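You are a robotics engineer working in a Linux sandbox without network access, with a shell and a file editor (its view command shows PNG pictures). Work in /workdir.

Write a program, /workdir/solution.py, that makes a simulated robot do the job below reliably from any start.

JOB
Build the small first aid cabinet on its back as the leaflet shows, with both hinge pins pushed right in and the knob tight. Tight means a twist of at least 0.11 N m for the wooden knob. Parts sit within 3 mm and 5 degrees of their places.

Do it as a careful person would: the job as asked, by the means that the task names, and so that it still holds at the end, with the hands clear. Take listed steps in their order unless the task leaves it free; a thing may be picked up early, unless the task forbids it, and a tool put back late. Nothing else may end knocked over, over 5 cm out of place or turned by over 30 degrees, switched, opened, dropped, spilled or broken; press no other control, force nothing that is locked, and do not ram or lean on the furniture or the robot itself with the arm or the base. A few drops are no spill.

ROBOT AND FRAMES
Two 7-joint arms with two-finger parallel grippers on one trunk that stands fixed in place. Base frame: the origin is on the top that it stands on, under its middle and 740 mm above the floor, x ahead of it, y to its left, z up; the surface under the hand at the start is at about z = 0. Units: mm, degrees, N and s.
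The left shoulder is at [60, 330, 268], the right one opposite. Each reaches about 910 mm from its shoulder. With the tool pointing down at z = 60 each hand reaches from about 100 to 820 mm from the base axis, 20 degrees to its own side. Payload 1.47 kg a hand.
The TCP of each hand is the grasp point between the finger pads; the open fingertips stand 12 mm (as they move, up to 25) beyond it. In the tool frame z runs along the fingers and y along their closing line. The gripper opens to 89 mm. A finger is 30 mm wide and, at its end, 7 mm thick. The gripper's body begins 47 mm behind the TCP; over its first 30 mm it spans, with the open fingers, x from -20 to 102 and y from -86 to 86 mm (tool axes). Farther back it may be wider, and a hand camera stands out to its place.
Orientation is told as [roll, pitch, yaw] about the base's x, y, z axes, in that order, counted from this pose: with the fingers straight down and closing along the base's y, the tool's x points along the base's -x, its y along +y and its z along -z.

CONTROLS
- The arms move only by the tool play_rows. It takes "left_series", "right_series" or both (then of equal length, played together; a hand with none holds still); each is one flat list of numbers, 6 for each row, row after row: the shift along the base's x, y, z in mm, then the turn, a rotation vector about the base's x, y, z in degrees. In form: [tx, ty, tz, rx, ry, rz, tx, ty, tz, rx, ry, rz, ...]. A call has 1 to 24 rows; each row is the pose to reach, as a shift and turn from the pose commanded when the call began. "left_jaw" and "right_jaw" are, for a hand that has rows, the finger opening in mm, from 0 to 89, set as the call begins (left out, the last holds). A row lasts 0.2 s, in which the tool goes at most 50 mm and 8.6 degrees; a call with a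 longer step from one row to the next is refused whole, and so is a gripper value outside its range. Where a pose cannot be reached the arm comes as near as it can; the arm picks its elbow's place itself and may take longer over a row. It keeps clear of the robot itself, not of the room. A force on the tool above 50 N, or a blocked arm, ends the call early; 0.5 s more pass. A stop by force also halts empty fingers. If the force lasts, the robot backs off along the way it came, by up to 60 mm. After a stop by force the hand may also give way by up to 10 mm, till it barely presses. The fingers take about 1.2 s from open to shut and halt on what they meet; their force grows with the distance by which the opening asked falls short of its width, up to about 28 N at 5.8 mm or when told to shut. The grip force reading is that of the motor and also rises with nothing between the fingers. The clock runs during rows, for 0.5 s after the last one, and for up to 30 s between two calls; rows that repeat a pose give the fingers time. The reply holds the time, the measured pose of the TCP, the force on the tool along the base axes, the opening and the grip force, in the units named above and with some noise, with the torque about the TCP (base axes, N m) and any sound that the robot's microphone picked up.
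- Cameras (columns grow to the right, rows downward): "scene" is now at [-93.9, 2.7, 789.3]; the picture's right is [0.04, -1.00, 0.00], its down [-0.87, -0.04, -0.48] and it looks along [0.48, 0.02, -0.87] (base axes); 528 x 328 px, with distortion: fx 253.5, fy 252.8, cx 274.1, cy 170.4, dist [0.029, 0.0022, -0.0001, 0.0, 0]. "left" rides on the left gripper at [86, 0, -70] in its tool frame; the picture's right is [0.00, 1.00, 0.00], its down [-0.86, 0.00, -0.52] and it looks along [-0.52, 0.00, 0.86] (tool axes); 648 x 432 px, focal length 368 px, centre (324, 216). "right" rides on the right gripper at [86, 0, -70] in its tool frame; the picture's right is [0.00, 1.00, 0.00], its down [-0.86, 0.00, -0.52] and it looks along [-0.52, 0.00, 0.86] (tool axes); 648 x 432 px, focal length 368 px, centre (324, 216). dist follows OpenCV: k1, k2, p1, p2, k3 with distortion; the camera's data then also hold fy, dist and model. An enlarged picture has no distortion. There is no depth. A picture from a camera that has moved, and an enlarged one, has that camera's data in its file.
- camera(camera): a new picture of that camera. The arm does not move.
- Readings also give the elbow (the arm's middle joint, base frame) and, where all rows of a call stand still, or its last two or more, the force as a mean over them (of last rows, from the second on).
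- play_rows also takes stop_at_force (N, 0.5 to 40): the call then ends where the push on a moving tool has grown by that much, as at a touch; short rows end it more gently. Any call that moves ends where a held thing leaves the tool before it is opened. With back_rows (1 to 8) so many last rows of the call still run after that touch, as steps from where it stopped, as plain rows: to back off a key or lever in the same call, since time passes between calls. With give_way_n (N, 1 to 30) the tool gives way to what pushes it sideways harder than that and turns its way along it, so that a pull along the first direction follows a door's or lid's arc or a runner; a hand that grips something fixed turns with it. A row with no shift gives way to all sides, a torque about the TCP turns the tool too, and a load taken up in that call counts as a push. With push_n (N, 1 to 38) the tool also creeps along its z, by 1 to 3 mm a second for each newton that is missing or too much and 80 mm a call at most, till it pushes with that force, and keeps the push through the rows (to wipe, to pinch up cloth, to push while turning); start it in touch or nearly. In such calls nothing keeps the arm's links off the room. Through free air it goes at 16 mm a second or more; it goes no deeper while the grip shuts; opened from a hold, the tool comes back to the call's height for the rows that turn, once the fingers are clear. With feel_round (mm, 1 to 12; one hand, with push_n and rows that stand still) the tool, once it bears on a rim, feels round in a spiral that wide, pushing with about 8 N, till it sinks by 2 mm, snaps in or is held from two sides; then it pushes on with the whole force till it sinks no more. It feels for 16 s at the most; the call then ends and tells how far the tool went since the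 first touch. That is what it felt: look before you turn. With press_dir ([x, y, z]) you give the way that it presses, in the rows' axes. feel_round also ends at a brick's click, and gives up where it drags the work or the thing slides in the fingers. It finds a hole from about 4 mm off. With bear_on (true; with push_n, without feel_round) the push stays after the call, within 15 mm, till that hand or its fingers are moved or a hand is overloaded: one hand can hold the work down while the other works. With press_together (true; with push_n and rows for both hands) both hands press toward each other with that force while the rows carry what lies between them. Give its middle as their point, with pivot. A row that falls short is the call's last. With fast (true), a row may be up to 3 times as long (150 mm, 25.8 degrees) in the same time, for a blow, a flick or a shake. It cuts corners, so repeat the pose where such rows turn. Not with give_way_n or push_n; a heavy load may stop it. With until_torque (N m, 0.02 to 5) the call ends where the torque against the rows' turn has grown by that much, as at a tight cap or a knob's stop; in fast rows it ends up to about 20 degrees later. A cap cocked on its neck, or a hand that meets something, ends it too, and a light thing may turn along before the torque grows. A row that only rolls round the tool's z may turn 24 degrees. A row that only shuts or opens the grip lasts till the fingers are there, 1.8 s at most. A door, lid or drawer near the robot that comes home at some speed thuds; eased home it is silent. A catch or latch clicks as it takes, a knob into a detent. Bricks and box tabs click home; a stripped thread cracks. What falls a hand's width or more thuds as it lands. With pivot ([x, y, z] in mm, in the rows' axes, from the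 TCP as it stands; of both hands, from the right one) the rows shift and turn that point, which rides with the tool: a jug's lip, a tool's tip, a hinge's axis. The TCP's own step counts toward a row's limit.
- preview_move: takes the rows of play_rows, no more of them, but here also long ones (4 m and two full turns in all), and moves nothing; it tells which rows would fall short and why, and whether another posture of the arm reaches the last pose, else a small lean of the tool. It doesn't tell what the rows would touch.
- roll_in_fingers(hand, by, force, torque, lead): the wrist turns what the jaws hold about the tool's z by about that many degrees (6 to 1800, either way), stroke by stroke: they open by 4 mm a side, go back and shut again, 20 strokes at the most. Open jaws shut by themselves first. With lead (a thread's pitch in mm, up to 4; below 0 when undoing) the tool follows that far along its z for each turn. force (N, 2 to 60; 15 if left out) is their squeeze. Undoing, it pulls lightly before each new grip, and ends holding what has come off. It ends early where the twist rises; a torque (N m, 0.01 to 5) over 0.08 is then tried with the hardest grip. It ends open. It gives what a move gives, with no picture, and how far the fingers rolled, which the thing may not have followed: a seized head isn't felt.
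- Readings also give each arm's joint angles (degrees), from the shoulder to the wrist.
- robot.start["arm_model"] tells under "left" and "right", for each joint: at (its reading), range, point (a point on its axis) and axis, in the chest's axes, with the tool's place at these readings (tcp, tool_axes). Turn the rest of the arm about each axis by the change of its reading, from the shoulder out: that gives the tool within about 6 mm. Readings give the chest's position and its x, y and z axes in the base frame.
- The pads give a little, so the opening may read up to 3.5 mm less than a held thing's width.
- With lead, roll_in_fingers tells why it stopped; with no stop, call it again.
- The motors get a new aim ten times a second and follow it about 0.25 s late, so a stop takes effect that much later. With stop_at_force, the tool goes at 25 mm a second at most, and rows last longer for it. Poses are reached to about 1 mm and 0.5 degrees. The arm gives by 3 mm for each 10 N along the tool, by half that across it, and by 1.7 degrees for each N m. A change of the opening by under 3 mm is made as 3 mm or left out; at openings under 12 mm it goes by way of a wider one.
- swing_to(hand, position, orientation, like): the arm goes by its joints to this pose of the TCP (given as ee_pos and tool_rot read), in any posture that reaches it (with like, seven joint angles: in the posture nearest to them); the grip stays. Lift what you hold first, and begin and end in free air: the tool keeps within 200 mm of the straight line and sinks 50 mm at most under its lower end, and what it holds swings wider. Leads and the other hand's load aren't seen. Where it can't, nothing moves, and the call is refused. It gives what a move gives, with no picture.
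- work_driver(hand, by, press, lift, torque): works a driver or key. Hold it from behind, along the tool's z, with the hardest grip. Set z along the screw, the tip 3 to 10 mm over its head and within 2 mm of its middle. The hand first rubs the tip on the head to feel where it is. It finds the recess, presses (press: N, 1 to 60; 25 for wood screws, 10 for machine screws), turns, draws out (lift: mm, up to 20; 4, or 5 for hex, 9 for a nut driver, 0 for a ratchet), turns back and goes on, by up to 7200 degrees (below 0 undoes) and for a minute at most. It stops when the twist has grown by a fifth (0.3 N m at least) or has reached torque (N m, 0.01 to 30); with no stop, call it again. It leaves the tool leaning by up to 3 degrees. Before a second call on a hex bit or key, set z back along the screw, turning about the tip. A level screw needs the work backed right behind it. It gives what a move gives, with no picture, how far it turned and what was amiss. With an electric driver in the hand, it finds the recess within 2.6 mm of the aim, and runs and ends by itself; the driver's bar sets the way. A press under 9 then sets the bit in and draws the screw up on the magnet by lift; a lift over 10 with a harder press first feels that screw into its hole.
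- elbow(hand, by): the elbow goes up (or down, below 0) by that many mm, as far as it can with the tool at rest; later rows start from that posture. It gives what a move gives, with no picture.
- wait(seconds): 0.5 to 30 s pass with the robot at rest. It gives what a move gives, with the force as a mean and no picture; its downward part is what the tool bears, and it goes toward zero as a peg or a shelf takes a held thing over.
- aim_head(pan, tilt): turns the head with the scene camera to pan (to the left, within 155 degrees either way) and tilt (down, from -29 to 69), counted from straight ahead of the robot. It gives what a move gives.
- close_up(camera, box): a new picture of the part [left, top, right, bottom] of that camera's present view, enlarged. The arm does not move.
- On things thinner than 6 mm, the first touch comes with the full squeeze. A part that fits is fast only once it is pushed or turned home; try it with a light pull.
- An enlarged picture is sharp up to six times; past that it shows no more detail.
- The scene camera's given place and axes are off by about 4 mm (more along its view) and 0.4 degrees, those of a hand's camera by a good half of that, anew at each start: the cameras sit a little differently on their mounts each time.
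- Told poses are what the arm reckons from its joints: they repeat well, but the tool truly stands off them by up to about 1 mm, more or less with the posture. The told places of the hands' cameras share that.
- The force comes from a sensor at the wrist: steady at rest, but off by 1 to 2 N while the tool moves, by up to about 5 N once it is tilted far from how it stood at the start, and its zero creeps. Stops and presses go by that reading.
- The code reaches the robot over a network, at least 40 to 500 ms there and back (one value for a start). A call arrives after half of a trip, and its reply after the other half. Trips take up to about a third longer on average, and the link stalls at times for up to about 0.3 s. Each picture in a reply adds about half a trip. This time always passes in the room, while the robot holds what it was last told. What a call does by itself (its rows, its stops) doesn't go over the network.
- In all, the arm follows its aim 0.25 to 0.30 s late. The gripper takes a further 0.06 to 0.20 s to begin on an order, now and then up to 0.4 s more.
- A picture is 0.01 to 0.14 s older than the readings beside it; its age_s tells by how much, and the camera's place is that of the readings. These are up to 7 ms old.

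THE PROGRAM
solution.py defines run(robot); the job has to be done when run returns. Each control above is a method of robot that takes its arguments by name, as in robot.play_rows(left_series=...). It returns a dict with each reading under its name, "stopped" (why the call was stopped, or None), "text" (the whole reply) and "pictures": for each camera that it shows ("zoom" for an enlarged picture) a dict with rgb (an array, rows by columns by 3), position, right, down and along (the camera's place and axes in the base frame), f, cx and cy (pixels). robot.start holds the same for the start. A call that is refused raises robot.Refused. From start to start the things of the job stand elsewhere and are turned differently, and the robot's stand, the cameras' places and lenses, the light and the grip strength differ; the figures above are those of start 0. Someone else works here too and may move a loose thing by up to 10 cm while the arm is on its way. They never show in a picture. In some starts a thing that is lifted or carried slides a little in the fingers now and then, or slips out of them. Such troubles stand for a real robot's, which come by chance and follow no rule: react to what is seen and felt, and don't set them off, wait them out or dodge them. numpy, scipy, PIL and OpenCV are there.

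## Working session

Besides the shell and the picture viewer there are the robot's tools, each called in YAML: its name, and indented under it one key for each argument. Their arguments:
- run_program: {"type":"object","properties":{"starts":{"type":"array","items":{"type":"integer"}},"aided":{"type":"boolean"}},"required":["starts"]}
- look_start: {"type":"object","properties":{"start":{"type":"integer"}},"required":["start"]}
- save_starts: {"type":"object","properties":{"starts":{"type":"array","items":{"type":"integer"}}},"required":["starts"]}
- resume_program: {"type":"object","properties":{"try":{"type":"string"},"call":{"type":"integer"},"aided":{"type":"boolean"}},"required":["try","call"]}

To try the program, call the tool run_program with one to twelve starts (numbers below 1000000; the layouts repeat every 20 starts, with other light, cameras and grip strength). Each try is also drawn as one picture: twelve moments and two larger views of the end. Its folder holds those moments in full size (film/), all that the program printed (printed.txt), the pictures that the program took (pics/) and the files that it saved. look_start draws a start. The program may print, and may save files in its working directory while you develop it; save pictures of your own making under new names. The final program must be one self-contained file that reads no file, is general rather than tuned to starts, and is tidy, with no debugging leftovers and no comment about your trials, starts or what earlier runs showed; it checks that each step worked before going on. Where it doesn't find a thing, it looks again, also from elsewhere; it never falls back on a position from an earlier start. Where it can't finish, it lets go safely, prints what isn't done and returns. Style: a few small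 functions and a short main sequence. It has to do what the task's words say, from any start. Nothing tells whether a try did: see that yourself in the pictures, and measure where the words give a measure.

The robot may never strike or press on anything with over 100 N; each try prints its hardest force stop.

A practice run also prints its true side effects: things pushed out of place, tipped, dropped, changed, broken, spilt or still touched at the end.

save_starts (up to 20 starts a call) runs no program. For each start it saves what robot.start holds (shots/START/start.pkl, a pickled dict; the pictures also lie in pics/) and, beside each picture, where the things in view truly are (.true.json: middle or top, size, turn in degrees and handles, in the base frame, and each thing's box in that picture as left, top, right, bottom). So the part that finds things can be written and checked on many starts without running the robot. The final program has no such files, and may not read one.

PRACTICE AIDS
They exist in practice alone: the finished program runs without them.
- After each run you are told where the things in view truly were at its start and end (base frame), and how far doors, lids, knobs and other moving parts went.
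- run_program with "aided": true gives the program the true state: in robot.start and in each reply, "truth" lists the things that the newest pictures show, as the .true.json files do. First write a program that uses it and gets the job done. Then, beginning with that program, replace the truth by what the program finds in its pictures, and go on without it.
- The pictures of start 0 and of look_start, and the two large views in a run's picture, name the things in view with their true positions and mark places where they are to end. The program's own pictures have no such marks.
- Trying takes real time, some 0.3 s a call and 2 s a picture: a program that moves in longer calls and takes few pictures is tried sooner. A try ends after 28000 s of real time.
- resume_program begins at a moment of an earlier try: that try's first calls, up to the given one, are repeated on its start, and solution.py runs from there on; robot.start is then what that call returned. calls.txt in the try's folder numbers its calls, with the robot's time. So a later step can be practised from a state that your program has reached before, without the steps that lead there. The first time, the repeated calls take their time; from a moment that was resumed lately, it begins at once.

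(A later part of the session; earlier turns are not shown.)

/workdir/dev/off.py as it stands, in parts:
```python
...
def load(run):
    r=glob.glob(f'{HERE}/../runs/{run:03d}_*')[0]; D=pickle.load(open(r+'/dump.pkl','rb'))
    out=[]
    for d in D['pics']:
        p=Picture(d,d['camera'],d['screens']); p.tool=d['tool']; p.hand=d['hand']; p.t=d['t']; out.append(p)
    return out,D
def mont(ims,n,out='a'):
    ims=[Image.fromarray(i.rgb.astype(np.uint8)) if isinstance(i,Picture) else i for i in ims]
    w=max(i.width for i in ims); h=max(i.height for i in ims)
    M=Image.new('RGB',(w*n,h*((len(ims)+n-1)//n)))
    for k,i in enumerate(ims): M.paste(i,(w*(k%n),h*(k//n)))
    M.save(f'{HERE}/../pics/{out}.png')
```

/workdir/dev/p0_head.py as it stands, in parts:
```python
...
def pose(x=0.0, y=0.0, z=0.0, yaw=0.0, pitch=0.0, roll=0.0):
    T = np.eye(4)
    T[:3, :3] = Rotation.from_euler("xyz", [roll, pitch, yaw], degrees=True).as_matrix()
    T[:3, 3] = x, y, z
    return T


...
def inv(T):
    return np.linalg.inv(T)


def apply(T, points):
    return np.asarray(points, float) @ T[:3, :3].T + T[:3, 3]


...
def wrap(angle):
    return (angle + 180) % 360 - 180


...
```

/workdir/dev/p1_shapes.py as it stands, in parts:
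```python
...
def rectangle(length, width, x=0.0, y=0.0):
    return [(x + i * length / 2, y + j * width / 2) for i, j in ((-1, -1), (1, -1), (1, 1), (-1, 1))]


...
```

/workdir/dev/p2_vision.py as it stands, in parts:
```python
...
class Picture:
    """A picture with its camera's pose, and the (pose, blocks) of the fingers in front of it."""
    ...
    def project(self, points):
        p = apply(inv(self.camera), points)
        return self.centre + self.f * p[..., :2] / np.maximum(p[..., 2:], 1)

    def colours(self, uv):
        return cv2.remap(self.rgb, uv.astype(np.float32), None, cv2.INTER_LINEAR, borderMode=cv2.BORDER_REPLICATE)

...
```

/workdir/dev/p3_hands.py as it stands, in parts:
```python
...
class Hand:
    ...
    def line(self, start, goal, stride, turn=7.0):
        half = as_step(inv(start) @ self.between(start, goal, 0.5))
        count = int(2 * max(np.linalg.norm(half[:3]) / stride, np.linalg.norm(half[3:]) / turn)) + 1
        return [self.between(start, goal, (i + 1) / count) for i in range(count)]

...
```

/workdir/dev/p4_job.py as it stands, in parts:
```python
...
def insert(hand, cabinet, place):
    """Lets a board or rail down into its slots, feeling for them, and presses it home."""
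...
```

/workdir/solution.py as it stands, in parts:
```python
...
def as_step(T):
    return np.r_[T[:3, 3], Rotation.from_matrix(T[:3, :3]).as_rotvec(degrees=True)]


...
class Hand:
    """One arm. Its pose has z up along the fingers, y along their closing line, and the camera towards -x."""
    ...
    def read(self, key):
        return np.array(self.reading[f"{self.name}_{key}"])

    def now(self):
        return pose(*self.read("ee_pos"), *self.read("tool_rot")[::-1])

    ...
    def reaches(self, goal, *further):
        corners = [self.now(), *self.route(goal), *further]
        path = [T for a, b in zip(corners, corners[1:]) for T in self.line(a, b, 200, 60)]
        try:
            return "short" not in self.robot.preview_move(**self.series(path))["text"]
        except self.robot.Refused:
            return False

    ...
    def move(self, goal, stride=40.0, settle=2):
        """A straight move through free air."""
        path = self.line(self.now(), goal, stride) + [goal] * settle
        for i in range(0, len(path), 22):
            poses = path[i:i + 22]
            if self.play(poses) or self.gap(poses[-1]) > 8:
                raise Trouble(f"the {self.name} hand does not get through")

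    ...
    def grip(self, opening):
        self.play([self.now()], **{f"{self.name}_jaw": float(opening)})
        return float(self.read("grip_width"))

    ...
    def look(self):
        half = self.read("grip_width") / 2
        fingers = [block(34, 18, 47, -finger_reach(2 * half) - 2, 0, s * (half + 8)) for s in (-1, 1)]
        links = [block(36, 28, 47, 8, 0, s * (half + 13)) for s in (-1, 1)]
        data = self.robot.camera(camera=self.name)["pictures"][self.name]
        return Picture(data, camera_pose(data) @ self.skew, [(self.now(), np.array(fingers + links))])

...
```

```bash
cd /workdir/dev; W=260 ./lg 21 3 895 985 | grep -v cand | head -50;  W=260 ./lg 21 19 97 103 | head -5; ls ../runs/021_start19/film
```

```text
 895.9 r n=4 touch=8 goal [392.95 136.13 86.94 0. -0.19 175.63] err [0.1 -0.46 3.96 -0.4 -0.21 0.06] F [-0.3 -1.1 6.8] M [-0.08 -0.02 0.05] w 12.0 q7 86.9 
 895.9 offset [-0.14 0.54 -0.99]
 895.9 >> check right rail
 897.8 r n=1 {'right_jaw': 20.0} goal [392.9 136.6 90.9 -0.4 -0.4 175.7] err [-0.35 0.68 -0.09 0.3 -0.1 -0.] F [-0.8 -2.6 0.7] M [-0.05 -0.05 0.02] w 19.6 q7 86.8 
 899.9 r n=6 goal [393.2 135.9 150.8 -0.1 -0.5 175.7] err [0.96 0.08 -4.01 -0.2 0. 0.] F [-0.6 0.1 -0.2] M [-0.01 -0.07 0.01] w 19.9 q7 84.1 
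 899.9 PIC 62 right [392.2 135.9 146.8 -0.3 -0.5 175.7]
 899.9 FIT refit joined pic 62 moved [-1.15 -0.37 -0.92 -0.06 0.01 0.01] like 0.80 -> [372.42 38.56 11.13 -0.06 0.01 -94.36]
 899.9 FIT check RAIL pic 62 moved [-0. 0.14 -1.24 -0. 0.07 -0.15] like 0.00 -> [380.02 138.41 76.8 -0. 0.07 -4.51]
 899.9 >> find right rail
 902.5 r n=1 {'right_jaw': 89.0} goal [392.2 135.9 146.8 -0.3 -0.5 175.7] err [-0. 0. -0.2 0. -0. 0.] F [-0.6 0.2 -0.1] M [-0.02 -0.07 0.] w 88.8 q7 84.1 
 904.0 r n=2 goal [392.2 135.9 190. -0.3 -0.5 175.7] err [-0.08 -0.21 0.7 0. 0.1 0.] F [-0.4 0. 0.1] M [0. -0.03 0.01] w 88.8 q7 82.8 
 907.7 r n=14 goal [190. -1.82 329.49 0. 21. -90.] err [1.07 -0.1 -0.33 0.46 0.2 0.09] F [-0.5 0.6 0.7] M [-0.07 -0.07 -0.04] w 88.8 q7 17.2 
 909.1 r n=3 goal [190. -1.82 329.49 0. 21. -90.] err [-0.23 0.4 -0.3 -0.09 -0.1 -0.28] F [-0.6 0.1 0.7] M [-0.01 -0.09 -0.04] w 88.8 q7 17.2 
 909.1 PIC 63 right [190.4 -1.5 329.3 -0.2 20.9 -90.3]
 909.1 >> drag_clear right
 914.5 r n=14 goal [192.78 -74.38 190. -0. -0. -0.33] err [-0.48 0.48 0.6 -0.2 -0.3 0.13] F [-0.2 -0.2 0.2] M [0.01 -0.02 0.01] w 88.8 q7 -62.1 
 916.4 r n=5 goal [192.78 -74.38 107.18 0. 0. -0.33] err [0.22 -0.51 0.02 -0.2 0.2 0.03] F [-0.4 -0.1 0.2] M [0.01 -0.06 0.02] w 88.8 q7 -62.2 
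 918.8 r n=1 {'right_jaw': 0.0} goal [193. -74.9 107.2 -0.2 0.2 -0.3] err [0. 0. -0.1 -0. 0. 0.] F [-0.4 -0.1 0.2] M [0.01 -0.06 0.02] w 0.0 q7 -62.3 
 918.8 PIC 64 right [193. -74.9 107.1 -0.2 0.2 -0.3]
 918.8 FIT drag_clear RAIL pic 64 moved [-0.71 -0.01 -0.18 -0. -0. 0.19] like 0.94 -> [198.78 -75.13 11.8 -0. -0. 89.86]
 923.4 r n=16 touch=3 goal [192.78 -75.11 34. 0. 0. -0.14] err [0.31 0.71 2.4 -0.2 0.1 -0.16] F [-0.4 -0.3 0.6] M [0. -0.03 0.01] w 0.0 q7 -62.5 STOP16 by as much as was asked; the commanded pose now lies on the row's line, as far along as 
 924.9 r n=3 {'push_n': 5} goal [175.37 -46.71 36.4 0. 0. -0.33] err [0.03 -0.18 -2.1 -0.4 0. -0.07] F [0.8 0.5 -0.5] M [-0.06 0.09 0.02] w 0.0 q7 -56.9 
 926.3 r n=3 goal [175.4 -46.9 74.3 -0.4 0. -0.4] err [-0.1 -0.1 -0.4 0.2 0.2 0.1] F [-0.4 0. 0.1] M [0.01 -0.04 0.01] w 0.0 q7 -57.2 
 926.3 TROUBLE the rail lies where no hand can grip it
 926.3 >> find right rail
 928.6 r n=1 {'right_jaw': 89.0} goal [175.3 -47. 73.9 -0.2 0.2 -0.3] err [0.1 0.1 -0.1 0. -0.1 -0.1] F [-0.4 -0.1 -0.1] M [0.02 -0.05 0.] w 88.8 q7 -57.2 
 930.3 r n=3 goal [175.4 -46.9 190. -0.2 0.1 -0.4] err [0. -0.6 0.3 0.1 -0. 0.1] F [-0.1 0.3 0.] M [-0.06 0. 0.] w 88.8 q7 -57.2 
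 935.6 r n=22 goal [203.13 -24.23 308.08 -0.02 17.78 -152.36] err [-0.42 -1.24 -0.32 0.09 0.12 -0.23] F [-0.4 -0.5 0.5] M [0.06 -0.04 0.03] w 88.8 q7 76.9 
 937.3 r n=4 goal [208.18 -20. 329.49 0. 21. -180.] err [0.11 0.6 0.48 -0.27 -0.3 0.19] F [-0.6 -0.4 0.5] M [0.02 -0.06 0.06] w 88.8 q7 99.5 
 938.7 r n=3 goal [208.18 -20. 329.49 0. 21. -180.] err [-1.01 0.2 0.05 0.3 0.3 -0.] F [-0.6 -0.4 0.3] M [0.02 -0.08 0.07] w 88.8 q7 99.7 
 938.7 PIC 65 right [209.1 -20.2 329.9 0.3 21.3 180.]
 938.7 >> drag_clear right
 938.7 no reach right [191.02 -66.95 37.2 0. 0. -0.01]
 938.7 no reach right [191.82 -69.95 37.2 0. 0. 29.99]
 946.3 r n=22 goal [191.83 -63.95 190. 0. 0. -30.01] err [-0.61 -0.4 -0.8 -0.1 -0.2 0.21] F [0.1 -0.2 -0.3] M [0.02 0.02 0.01] w 88.8 q7 -33.4 
 948.2 r n=5 goal [191.83 -63.95 107.2 0. 0. -30.01] err [0.38 0.28 0.4 -0.1 0.1 -0.09] F [-0.2 0. 0.1] M [-0.01 -0.02 0.01] w 88.8 q7 -32.9 
 950.5 r n=1 {'right_jaw': 0.0} goal [192.3 -63.9 107.6 -0.1 0.1 -30.1] err [-0.01 0.22 0. 0.1 0. 0.] F [-0.1 0. 0.1] M [-0.01 -0.01 0.] w 0.0 q7 -32.9 
 950.5 PIC 66 right [192.4 -63.7 107.6 0. 0.1 -30.1]
 950.5 FIT drag_clear RAIL pic 66 moved [-0.81 0.85 -0.19 -0.01 -0. -0.22] like 0.94 -> [196.17 -67.76 11.8 -0.01 -0. 89.77]
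 955.1 r n=16 touch=3 goal [190.98 -64.74 34. 0. 0. -30.23] err [-0.19 0.17 2.4 -0.1 0.1 0.13] F [-0.6 -0.2 1.] M [0. -0.03 0.] w 0.0 q7 -31.8 STOP16 by as much as was asked; the commanded pose now lies on the row's line, as far along as 
 956.3 r n=2 {'push_n': 5} goal [175.37 -46.71 36.4 0. 0. -30.01] err [-0.22 -0.57 0.1 -0.2 -0.2 -0.09] F [-0.2 -4. 6.9] M [-0.11 -0.09 -0.05] w 0.0 q7 -27.5 
 957.9 r n=4 goal [174.9 -47.1 76.5 -0.2 -0.2 -30.1] err [0.18 0.69 -1.9 0.1 0.3 0.] F [-0.2 -0.1 0.1] M [0.01 -0.03 0.] w 0.0 q7 -28.4 
 957.9 TROUBLE the rail lies where no hand can grip it
 957.9 >> find right rail
 960.4 r n=1 {'right_jaw': 89.0} goal [175.4 -46.6 74.6 -0.1 0.1 -30.1] err [0.09 0.05 -0.2 0. 0. -0.] F [-0.2 0. -0.1] M [-0.01 -0.02 0.] w 88.5 q7 -28.4 
 962.1 r n=3 goal [175.5 -46.6 190. -0.1 0.1 -30.1] err [-0.28 -0.51 0.4 0.2 0. -0.] F [-0.1 -0.4 0.1] M [0.06 -0.02 0.] w 88.5 q7 -29.5 
 965.0 r n=10 goal [190. -111.82 329.49 -0. 21. -90.] err [0.38 0.5 -0.49 -0.2 0. -0.] F [-0.7 0.5 0.6] M [-0.08 -0.08 -0.04] w 88.5 q7 13.8 
 966.5 r n=3 goal [190. -111.82 329.49 0. 21. -90.] err [-1.1 0.5 0.01 0.19 0. 0.28] F [-0.8 0.2 0.3] M [-0.01 -0.11 -0.04] w 88.5 q7 13.8 
 966.5 PIC 67 right [190.5 -110.8 329.9 0.3 21. -89.7]
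 966.5 >> drag_clear right
 97.8 l n=2 goal [257.5 231.6 190. 0. 0.1 8.4] err [0.22 -0.54 0. 0. -0. -0.] F [-0.1 -0.1 -1.2] M [0.02 -0.01 -0.01] w 12.0 q7 -101.8 
 97.8 TROUBLE the hinge side slipped out of the fingers
 101.2 l n=12 goal [261.89 -90.68 190.61 0.06 0.17 90.5] err [13.89 0.07 0.03 -0.06 -0.17 -3.7] F [-0.1 0. 0.] M [0.01 -0.02 0.] w 0.0 q7 -29.1 stopped in row 12 (left hand): the held thing left the tool; the commanded pose is now the measured one
 101.2 >> find left hinge side
00_0s.png
01_23s.png
02_66s.png
03_93s.png
04_115s.png
05_145s.png
06_208s.png
07_259s.png
08_323s.png
09_403s.png
10_558s.png
11_625s.png
```

View /workdir/runs/021_start19/film.png

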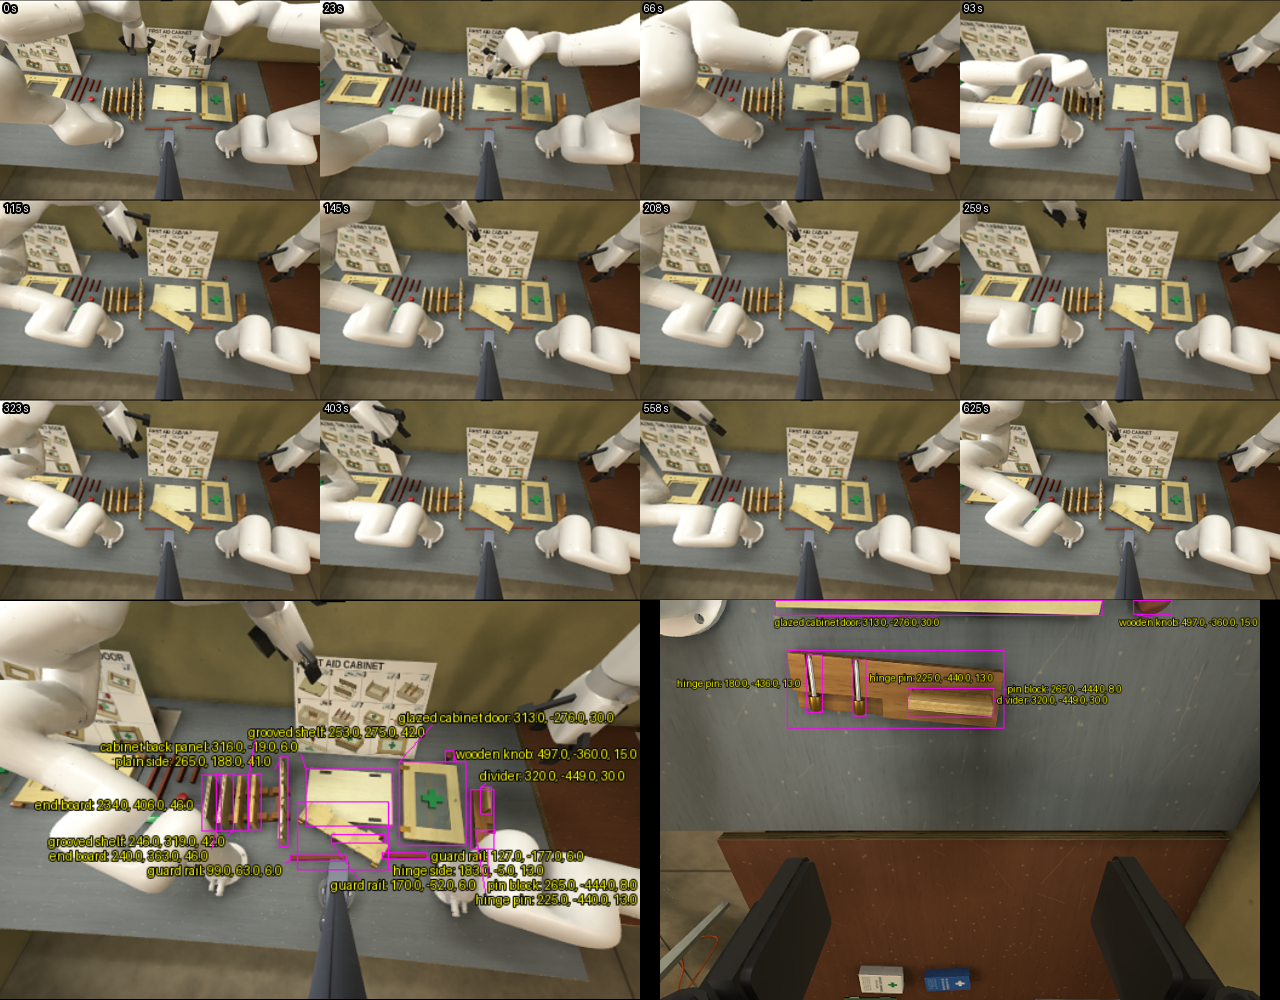

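```bash
cd /workdir/dev; for s in 3 9; do W=170 ./lg 21 $s 895 1300 'FIT drag|push_n|TROUB|FIT take' | sed 's/moved \[[^]]*\]//; s/M \[.*//'; done
```

```text
 918.8 FIT drag_clear RAIL pic 64  like 0.94 -> [198.78 -75.13 11.8 -0. -0. 89.86]
 924.9 r n=3 {'push_n': 5} goal [175.37 -46.71 36.4 0. 0. -0.33] err [0.03 -0.18 -2.1 -0.4 0. -0.07] F [0.8 0.5 -0.5] 
 926.3 TROUBLE the rail lies where no hand can grip it
 950.5 FIT drag_clear RAIL pic 66  like 0.94 -> [196.17 -67.76 11.8 -0.01 -0. 89.77]
 956.3 r n=2 {'push_n': 5} goal [175.37 -46.71 36.4 0. 0. -30.01] err [-0.22 -0.57 0.1 -0.2 -0.2 -0.09] F [-0.2 -4. 6.9] 
 957.9 TROUBLE the rail lies where no hand can grip it
 976.0 FIT drag_clear RAIL pic 68  like 0.94 -> [193.66 -64.14 11.83 -0. -0. 89.8]
 982.0 r n=2 {'push_n': 5} goal [175.37 -46.71 36.3 0. 0. -0.13] err [0.83 -0.48 -0.2 -0. -0.3 -0.37] F [1. -3.9 9.1] 
 983.4 TROUBLE the rail lies where no hand can grip it
 1000.0 FIT take RAIL pic 70  like 0.94 -> [191.58 -59.6 11.79 0. 0. 89.76]
 1005.6 FIT take RAIL pic 71  like 0.89 -> [191.04 -59.75 11.75 0. 0.01 89.74]
 1048.9 FIT drag_clear RAIL pic 75  like 0.94 -> [237.86 -36.58 11.78 -0. -0. 93.22]
 1055.4 r n=5 {'push_n': 5} goal [177. -31.98 36.3 0. 0. 3.15] err [-0.21 -0.21 -5.9 -0.2 -0.1 0.05] F [-0.3 -0.3 0.3] 
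 1057.0 TROUBLE the rail lies where no hand can grip it
 1076.0 FIT drag_clear RAIL pic 77  like 0.94 -> [237.53 -36.2 11.77 -0. -0. 93.16]
 1082.5 r n=5 {'push_n': 5} goal [177.07 -31.05 36.4 0. 0. 2.9] err [0.6 -0.68 -5. -0. -0.1 -0.1] F [-0.3 -0.3 0.] 
 1084.1 TROUBLE the rail lies where no hand can grip it
 1103.0 FIT drag_clear RAIL pic 79  like 0.94 -> [236.1 -35.52 11.79 -0. -0. 93.1]
 1109.5 r n=5 {'push_n': 5} goal [177.08 -30.88 36.5 0. 0. 2.92] err [0.11 -0.23 -5. -0.1 -0.1 0.28] F [-0.6 -0.4 0.1] 
 1111.2 TROUBLE the rail lies where no hand can grip it
 1130.3 FIT drag_clear RAIL pic 81  like 0.94 -> [234.75 -34.56 11.83 0. 0. -87.05]
 1136.8 r n=5 {'push_n': 5} goal [177.17 -29.77 36.4 0. 0. 2.91] err [0.03 -0.03 -5. -0. 0. -0.11] F [-0.1 0.1 0.1] 
 1138.5 TROUBLE the rail lies where no hand can grip it
 1159.8 FIT drag_clear RAIL pic 83  like 0.94 -> [233.79 -33.62 11.79 -0. -0. 92.93]
 1166.3 r n=5 {'push_n': 5} goal [177.24 -28.8 36.3 0. 0. 2.82] err [-0.34 0.02 -5.1 -0.1 -0.2 -0.02] F [-0.6 -0.2 0.3] 
 1167.9 TROUBLE the rail lies where no hand can grip it
 1188.8 FIT drag_clear RAIL pic 85  like 0.94 -> [233.09 -32.95 11.84 -0. -0. 92.81]
 1195.3 r n=5 {'push_n': 5} goal [177.28 -28.27 36.4 0. 0. 2.76] err [-0.48 -0.01 -4.9 -0.1 0. -0.26] F [-0.4 -0.4 0.5] 
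 1196.9 TROUBLE the rail lies where no hand can grip it
 1217.8 FIT drag_clear RAIL pic 87  like 0.94 -> [229.12 -31.98 11.82 0. 0. -87.41]
 1224.0 r n=4 {'push_n': 5} goal [177.32 -27.72 36.2 0. 0. 2.7] err [-0.44 -0.36 -3.8 0. -0.2 0.] F [-0.3 -0.7 0.4] 
 1225.7 TROUBLE the rail lies where no hand can grip it
 1246.8 FIT drag_clear RAIL pic 89  like 0.94 -> [227.9 -31.42 11.9 0. 0. -87.54]
 1253.1 r n=4 {'push_n': 5} goal [177.36 -27.17 36.3 0. 0. 2.45] err [0.43 -0.25 -3.5 -0. 0.1 0.05] F [-0.6 -0.6 0.3] 
 1254.7 TROUBLE the rail lies where no hand can grip it
 1254.7 TROUBLE the rail lies where no hand can grip it
 967.0 FIT take RAIL pic 71  like 0.94 -> [193.24 -107.16 11.68 0. 0. -87.98]
 971.9 FIT take RAIL pic 72  like 0.89 -> [193.34 -107.52 11.63 -0.1 -0. -87.66]
 1034.4 FIT drag_clear RAIL pic 76  like 0.94 -> [238.83 29.15 11.76 0.01 0. -85.98]
 1040.0 r n=5 {'push_n': 5} goal [177.77 28.72 36.3 0. 0. 4.11] err [0.18 -0.73 -4.6 0.1 0.1 -0.01] F [0.1 0.2 -0.4] 
 1041.4 TROUBLE the rail lies where no hand can grip it
 1057.3 FIT drag_clear RAIL pic 78  like 0.60 -> [238.42 30.04 11.88 0. -0. 94.2]
 1057.3 TROUBLE the rail is not where it was seen
 1072.9 FIT drag_clear RAIL pic 80  like 0.60 -> [238.55 30.54 11.92 0. -0. 94.2]
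 1072.9 TROUBLE the rail is not where it was seen
 1088.6 FIT drag_clear RAIL pic 82  like 0.94 -> [236.86 29.97 11.76 0.01 0. -86.01]
 1094.2 r n=5 {'push_n': 5} goal [177.79 28.01 36.5 0. 0. 4.1] err [0.06 -0.72 -4.1 0.1 -0.2 -0.4] F [0.1 0.1 -0.1] 
 1095.6 TROUBLE the rail lies where no hand can grip it
 1114.5 FIT drag_clear RAIL pic 84  like 0.94 -> [230.16 30.52 11.79 0.01 0. -86.07]
 1119.9 r n=4 {'push_n': 5} goal [177.73 29.93 36.6 0. 0. 3.82] err [-0.98 -0.77 -3.4 -0. 0.1 0.08] F [-0.3 0.2 -0.1] 
 1121.3 TROUBLE the rail lies where no hand can grip it
 1140.0 FIT drag_clear RAIL pic 86  like 0.94 -> [228.13 31.37 11.77 0.01 0. -86.28]
 1145.3 r n=4 {'push_n': 5} goal [177.7 30.9 36.6 0. 0. 3.67] err [-0.52 -0.37 -2.8 -0. 0.1 0.03] F [0.4 0.1 -0.8] 
 1146.7 TROUBLE the rail lies where no hand can grip it
 1165.3 FIT drag_clear RAIL pic 88  like 0.94 -> [225.45 32.52 11.76 0.01 0. -86.58]
 1170.7 r n=4 {'push_n': 5} goal [177.7 30.95 36.3 0. 0. 3.54] err [0.11 0.04 -2.6 0.2 -0.2 -0.04] F [-0.3 0.3 -0.1] 
 1172.1 TROUBLE the rail lies where no hand can grip it
 1187.7 FIT drag_clear RAIL pic 90  like 0.94 -> [224.27 34.06 11.86 -0. 0. 93.57]
 1193.3 r n=5 {'push_n': 5} goal [177.65 32.46 36.4 0. 0. -176.58] err [-0.13 0.27 -2.4 0.1 0.1 -0.02] F [0.1 -0.3 -0.4] 
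 1194.7 TROUBLE the rail lies where no hand can grip it
 1194.7 TROUBLE the rail lies where no hand can grip it
```

```bash
cd /workdir/dev; python3 - <<'E'
from off import *
import matplotlib
E
python3 - <<'E'
import sys; sys.path.insert(0,'/workdir/dev')
from off import *
ims=[]
for s in range(20):
    th={}
    for f in glob.glob(f'/workdir/shots/{s}/pics/*.true.json'):
        d=json.load(open(f)); d=d['things'] if isinstance(d,dict) else d
        for t in d: th[(t['name'],tuple(t['centre']))]=t
    P=[t for t in th.values() if 'back panel' in t['name']][0]; C=pose(*P['centre'],P['yaw'])
    print(s,P['centre'][:2],P['yaw'],sorted([(*apply(inv(C),t['centre'])[:2].round().astype(int).tolist(),int(wrap(t['yaw']-90-P['yaw']))) for t in th.values() if 'guard rail' in t['name']],key=lambda v:-v[1]))
    im=Image.new('RGB',(480,300),'white'); d=ImageDraw.Draw(im)
    f=lambda p:(240-p[1]*.4,280-p[0]*.4)
    for t in th.values():
        T=pose(*t['centre'],t['yaw']); c=apply(T,np.c_[rectangle(*t['size'][:2]),np.zeros(4)])
        d.polygon([f(p) for p in c],outline='red' if 'guard' in t['name'] else 'black')
    for c,r in (((0,0),45),((60,330),70),((60,-330),70)):
        u,v=f(c); d.ellipse([u-r*.4,v-r*.4,u+r*.4,v+r*.4],outline='blue')
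    d.text((3,3),str(s),fill='black'); ims.append(im)
mont(ims,4)
E
```

```text
0 [387.0, 39.0] -91.0 [(-32, -123, 0), (-74, -210, -1), (67, -251, -2)]
1 [404.0, -43.0] -89.0 [(5, -141, 11), (138, -252, -2), (-60, -254, -10)]
2 [400.0, 5.0] -96.0 [(-52, -173, 3), (144, -209, -15), (-39, -245, 19)]
3 [373.0, 38.0] -94.0 [(83, -129, 7), (125, -165, 4), (8, -229, 20)]
4 [381.0, -75.0] -92.0 [(-11, -157, 1), (162, -187, 0), (-19, -237, -7)]
5 [384.0, -8.0] -90.0 [(31, -140, 7), (117, -184, 0), (-7, -234, 7)]
6 [399.0, 51.0] -81.0 [(53, -188, -8), (-151, -201, 2), (156, -240, -13)]
7 [394.0, 38.0] -86.0 [(-19, -162, 1), (-106, -198, 1), (104, -244, 13)]
8 [372.0, 39.0] -90.0 [(-51, -161, -7), (134, -180, 6), (-2, -241, 18)]
9 [367.0, 45.0] -88.0 [(13, -129, 2), (148, -179, 0), (6, -226, 8)]
10 [385.0, 20.0] -90.0 [(56, -161, -4), (-138, -194, -6), (60, -229, 22)]
11 [386.0, -49.0] -95.0 [(15, -135, 6), (-41, -199, 24), (177, -209, -13)]
12 [387.0, 22.0] -86.0 [(-36, -146, -8), (67, -195, -4), (-112, -215, -34)]
13 [405.0, -68.0] -97.0 [(-45, -189, -6), (151, -192, 5), (17, -275, -11)]
14 [367.0, 15.0] -89.0 [(-16, -137, -5), (-114, -186, 12), (81, -210, 15)]
15 [381.0, 24.0] -92.0 [(-7, -139, 11), (-72, -206, 19), (113, -227, -7)]
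16 [392.0, 34.0] -96.0 [(-22, -155, 10), (157, -184, 11), (53, -256, -9)]
17 [385.0, -55.0] -93.0 [(-31, -169, 10), (161, -203, -6), (-26, -246, -12)]
18 [379.0, 19.0] -94.0 [(-8, -135, 4), (65, -205, 25), (-108, -225, 23)]
19 [316.0, -19.0] -90.0 [(33, -146, 9), (159, -190, 3), (-82, -217, 5)]Traceback (most recent call last):
  File "<stdin>", line 2, in <module>
ModuleNotFoundError: No module named 'matplotlib'
```

View /workdir/pics/a.png

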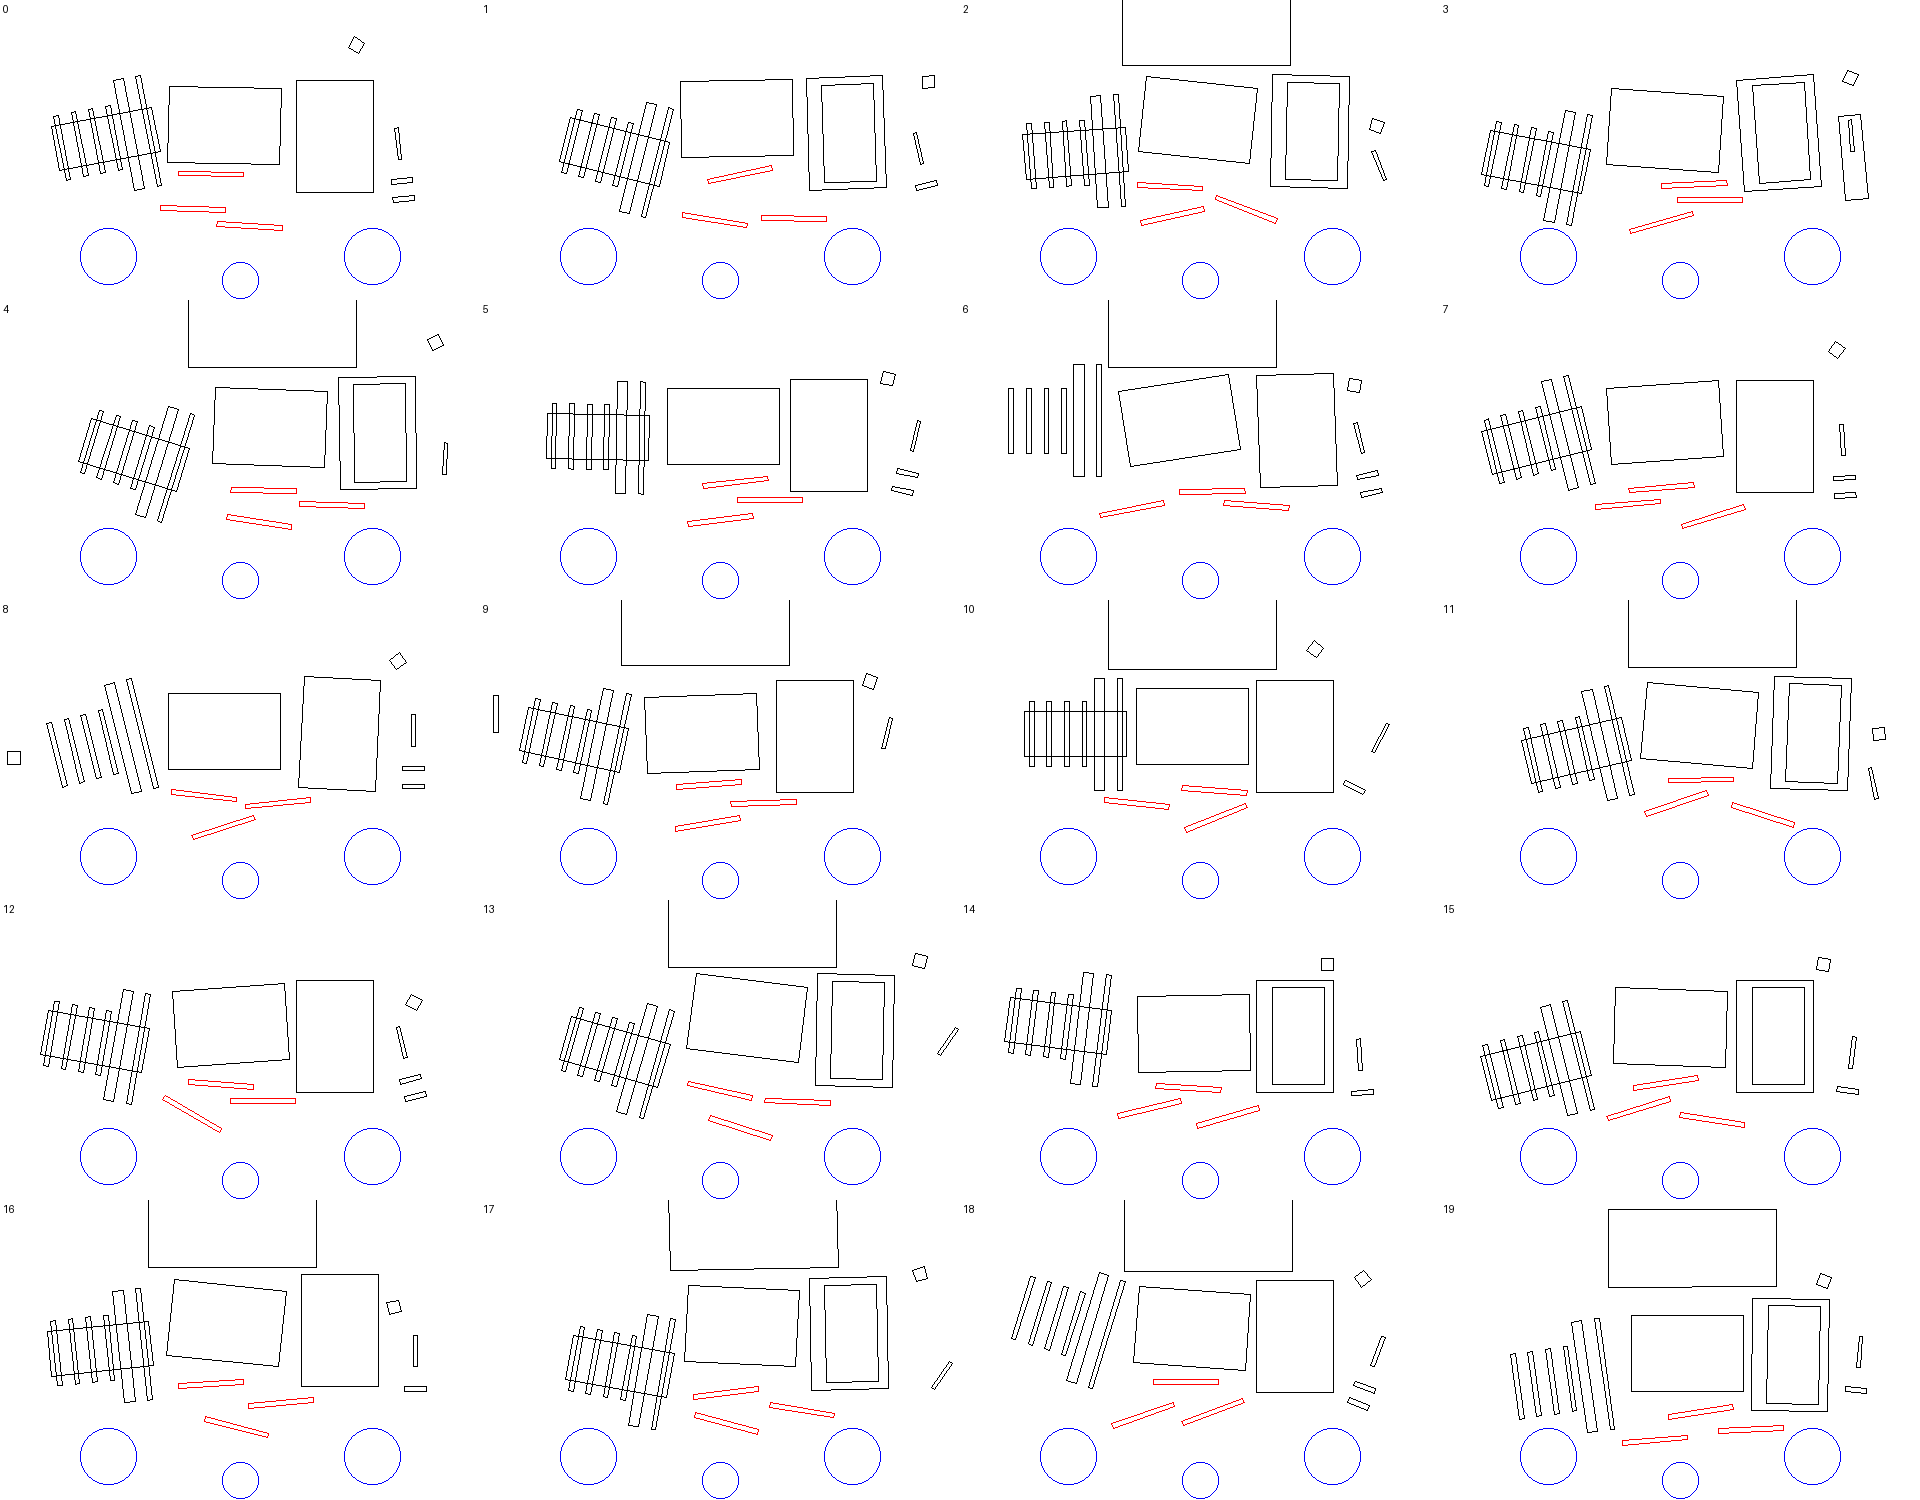

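```bash
cd /workdir/dev; cat > x2.py <<'E'

def run(robot):
    import pickle
    l=Hand(robot,'left'); r=Hand(robot,'right')
    l.move(pose(400,120,200,-90+180)); l.grip(20)
    T=pose(yaw=90,pitch=-31+0)
    out=[]
    for pitch in (-50,):
        T=pose(yaw=90,pitch=pitch); T[:3,3]=np.array([400,120,250.])-apply(T@r.mount,(0,0,300))
        T=pose(yaw=-90,pitch=pitch+100); 
        print(as_step(T@r.mount))
        T=pose(yaw=90,pitch=-50); T[:3,3]=np.array([400,120,250.])-apply(T@r.mount,(0,0,300))
        print(T,r.reaches(T)); r.move(T); robot.wait(seconds=1)
        for w in (20,12,0):
            l.grip(w); p=r.look(); out.append(dict(rgb=p.rgb,f=p.f,cx=324,cy=216,camera=p.camera,tool=l.now(),w=l.read('grip_width')))
    pickle.dump(out,open('g.pkl','wb'))
E
cat p[0-3]_*.py x2.py > ../solution.py
```

```text
(no output)
```

run_program:
  starts: [0]
  aided: true

```text
start 0: the program ran to its end; ended at 21 s after 12 calls; force stops 0; side effects: none; picture: runs/023_start0/film.png
truly, at the start (base frame, mm): cabinet back panel middle [387.0, 39.0, 6.0], turned -91.0 degrees; hinge side middle [363.0, 278.0, 47.0], turned -169.0 degrees; plain side middle [372.0, 228.0, 41.0], turned -169.0 degrees; end board middle [331.0, 444.0, 46.0], turned -79.0 degrees; grooved shelf middle [348.0, 358.0, 42.0], turned -79.0 degrees; end board middle [339.0, 401.0, 46.0], turned -79.0 degrees; grooved shelf middle [356.0, 314.0, 42.0], turned -79.0 degrees; divider middle [341.0, -396.0, 30.0], turned 6.0 degrees; guard rail middle [178.0, 117.0, 6.0], turned -2.0 degrees; guard rail middle [135.0, -24.0, 6.0], turned -3.0 degrees; guard rail middle [265.0, 73.0, 6.0], turned -1.0 degrees; glazed cabinet door middle [360.0, -238.0, 30.0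], turned 180.0 degrees; hinge pin middle [202.0, -409.0, 13.0], turned -84.0 degrees; hinge pin middle [247.0, -405.0, 13.0], turned -84.0 degrees; wooden knob middle [587.0, -291.0, 15.0], turned -122.0 degrees; board stand middle [352.0, 336.0, 15.0], turned -79.0 degrees
truly, at the end (base frame, mm): cabinet back panel middle [387.0, 39.0, 6.0], turned -91.0 degrees; hinge side middle [363.0, 278.0, 47.0], turned -169.0 degrees; plain side middle [372.0, 228.0, 41.0], turned -169.0 degrees; end board middle [331.0, 444.0, 46.0], turned -79.0 degrees; grooved shelf middle [348.0, 358.0, 42.0], turned -79.0 degrees; end board middle [339.0, 401.0, 46.0], turned -79.0 degrees; grooved shelf middle [356.0, 314.0, 42.0], turned -79.0 degrees; divider middle [341.0, -396.0, 30.0], turned 6.0 degrees; guard rail middle [178.0, 117.0, 6.0], turned -2.0 degrees; guard rail middle [135.0, -24.0, 6.0], turned -3.0 degrees; guard rail middle [265.0, 73.0, 6.0], turned -1.0 degrees; glazed cabinet door middle [360.0, -238.0, 30.0], turned 180.0 degrees; hinge pin middle [202.0, -409.0, 13.0], turned -84.0 degrees; hinge pin middle [247.0, -405.0, 13.0], turned -84.0 degrees; wooden knob middle [587.0, -291.0, 15.0], turned -122.0 degrees; leaflet middle [629.0, 20.0, 133.0], turned -90.0 degrees
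[-9.49224357e-01  1.33424840e+00  1.10490763e+02 -1.61238895e+02
  4.06066014e-02  8.05767400e-02]
[[ 1.66533454e-16 -1.00000000e+00 -5.55111512e-17  3.98783200e+02]
 [ 6.42787610e-01  1.66533454e-16 -7.66044443e-01 -6.79190184e+01]
 [ 7.66044443e-01  5.55111512e-17  6.42787610e-01  3.16194934e+02]
 [ 0.00000000e+00  0.00000000e+00  0.00000000e+00  1.00000000e+00]] False
```

```bash
cd /workdir/dev; python3 - <<'E'
from off import *
D=pickle.load(open('../runs/023_start0/g.pkl','rb')); ims=[]
for d in D[:2]:
    p=Picture(d,d['camera']); k=4
    y,z=np.meshgrid(np.arange(-100,100,1/k),np.arange(140,-40,-1/k))
    img=p.colours(p.project(apply(d['tool'],np.stack([0*y,y,z],-1))))
    im=Image.fromarray((255*(img/255)**.6).astype(np.uint8)); dr=ImageDraw.Draw(im)
    for v in range(-100,101,20): dr.line([(v+100)*k,0,(v+100)*k,180*k],fill='yellow'); dr.text(((v+100)*k+2,2),str(v),fill='red')
    for v in range(-40,141,20): dr.line([0,(140-v)*k,200*k,(140-v)*k],fill='yellow'); dr.text((2,(140-v)*k+2),str(v),fill='red')
    ims.append(im); print(d['w'],apply(inv(d['tool']),d['camera'][:3,3]))
mont(ims,2)
E
```

```text
20.5 [-297.56    0.4    96.64]
12.5 [-297.56    0.4    96.64]
```

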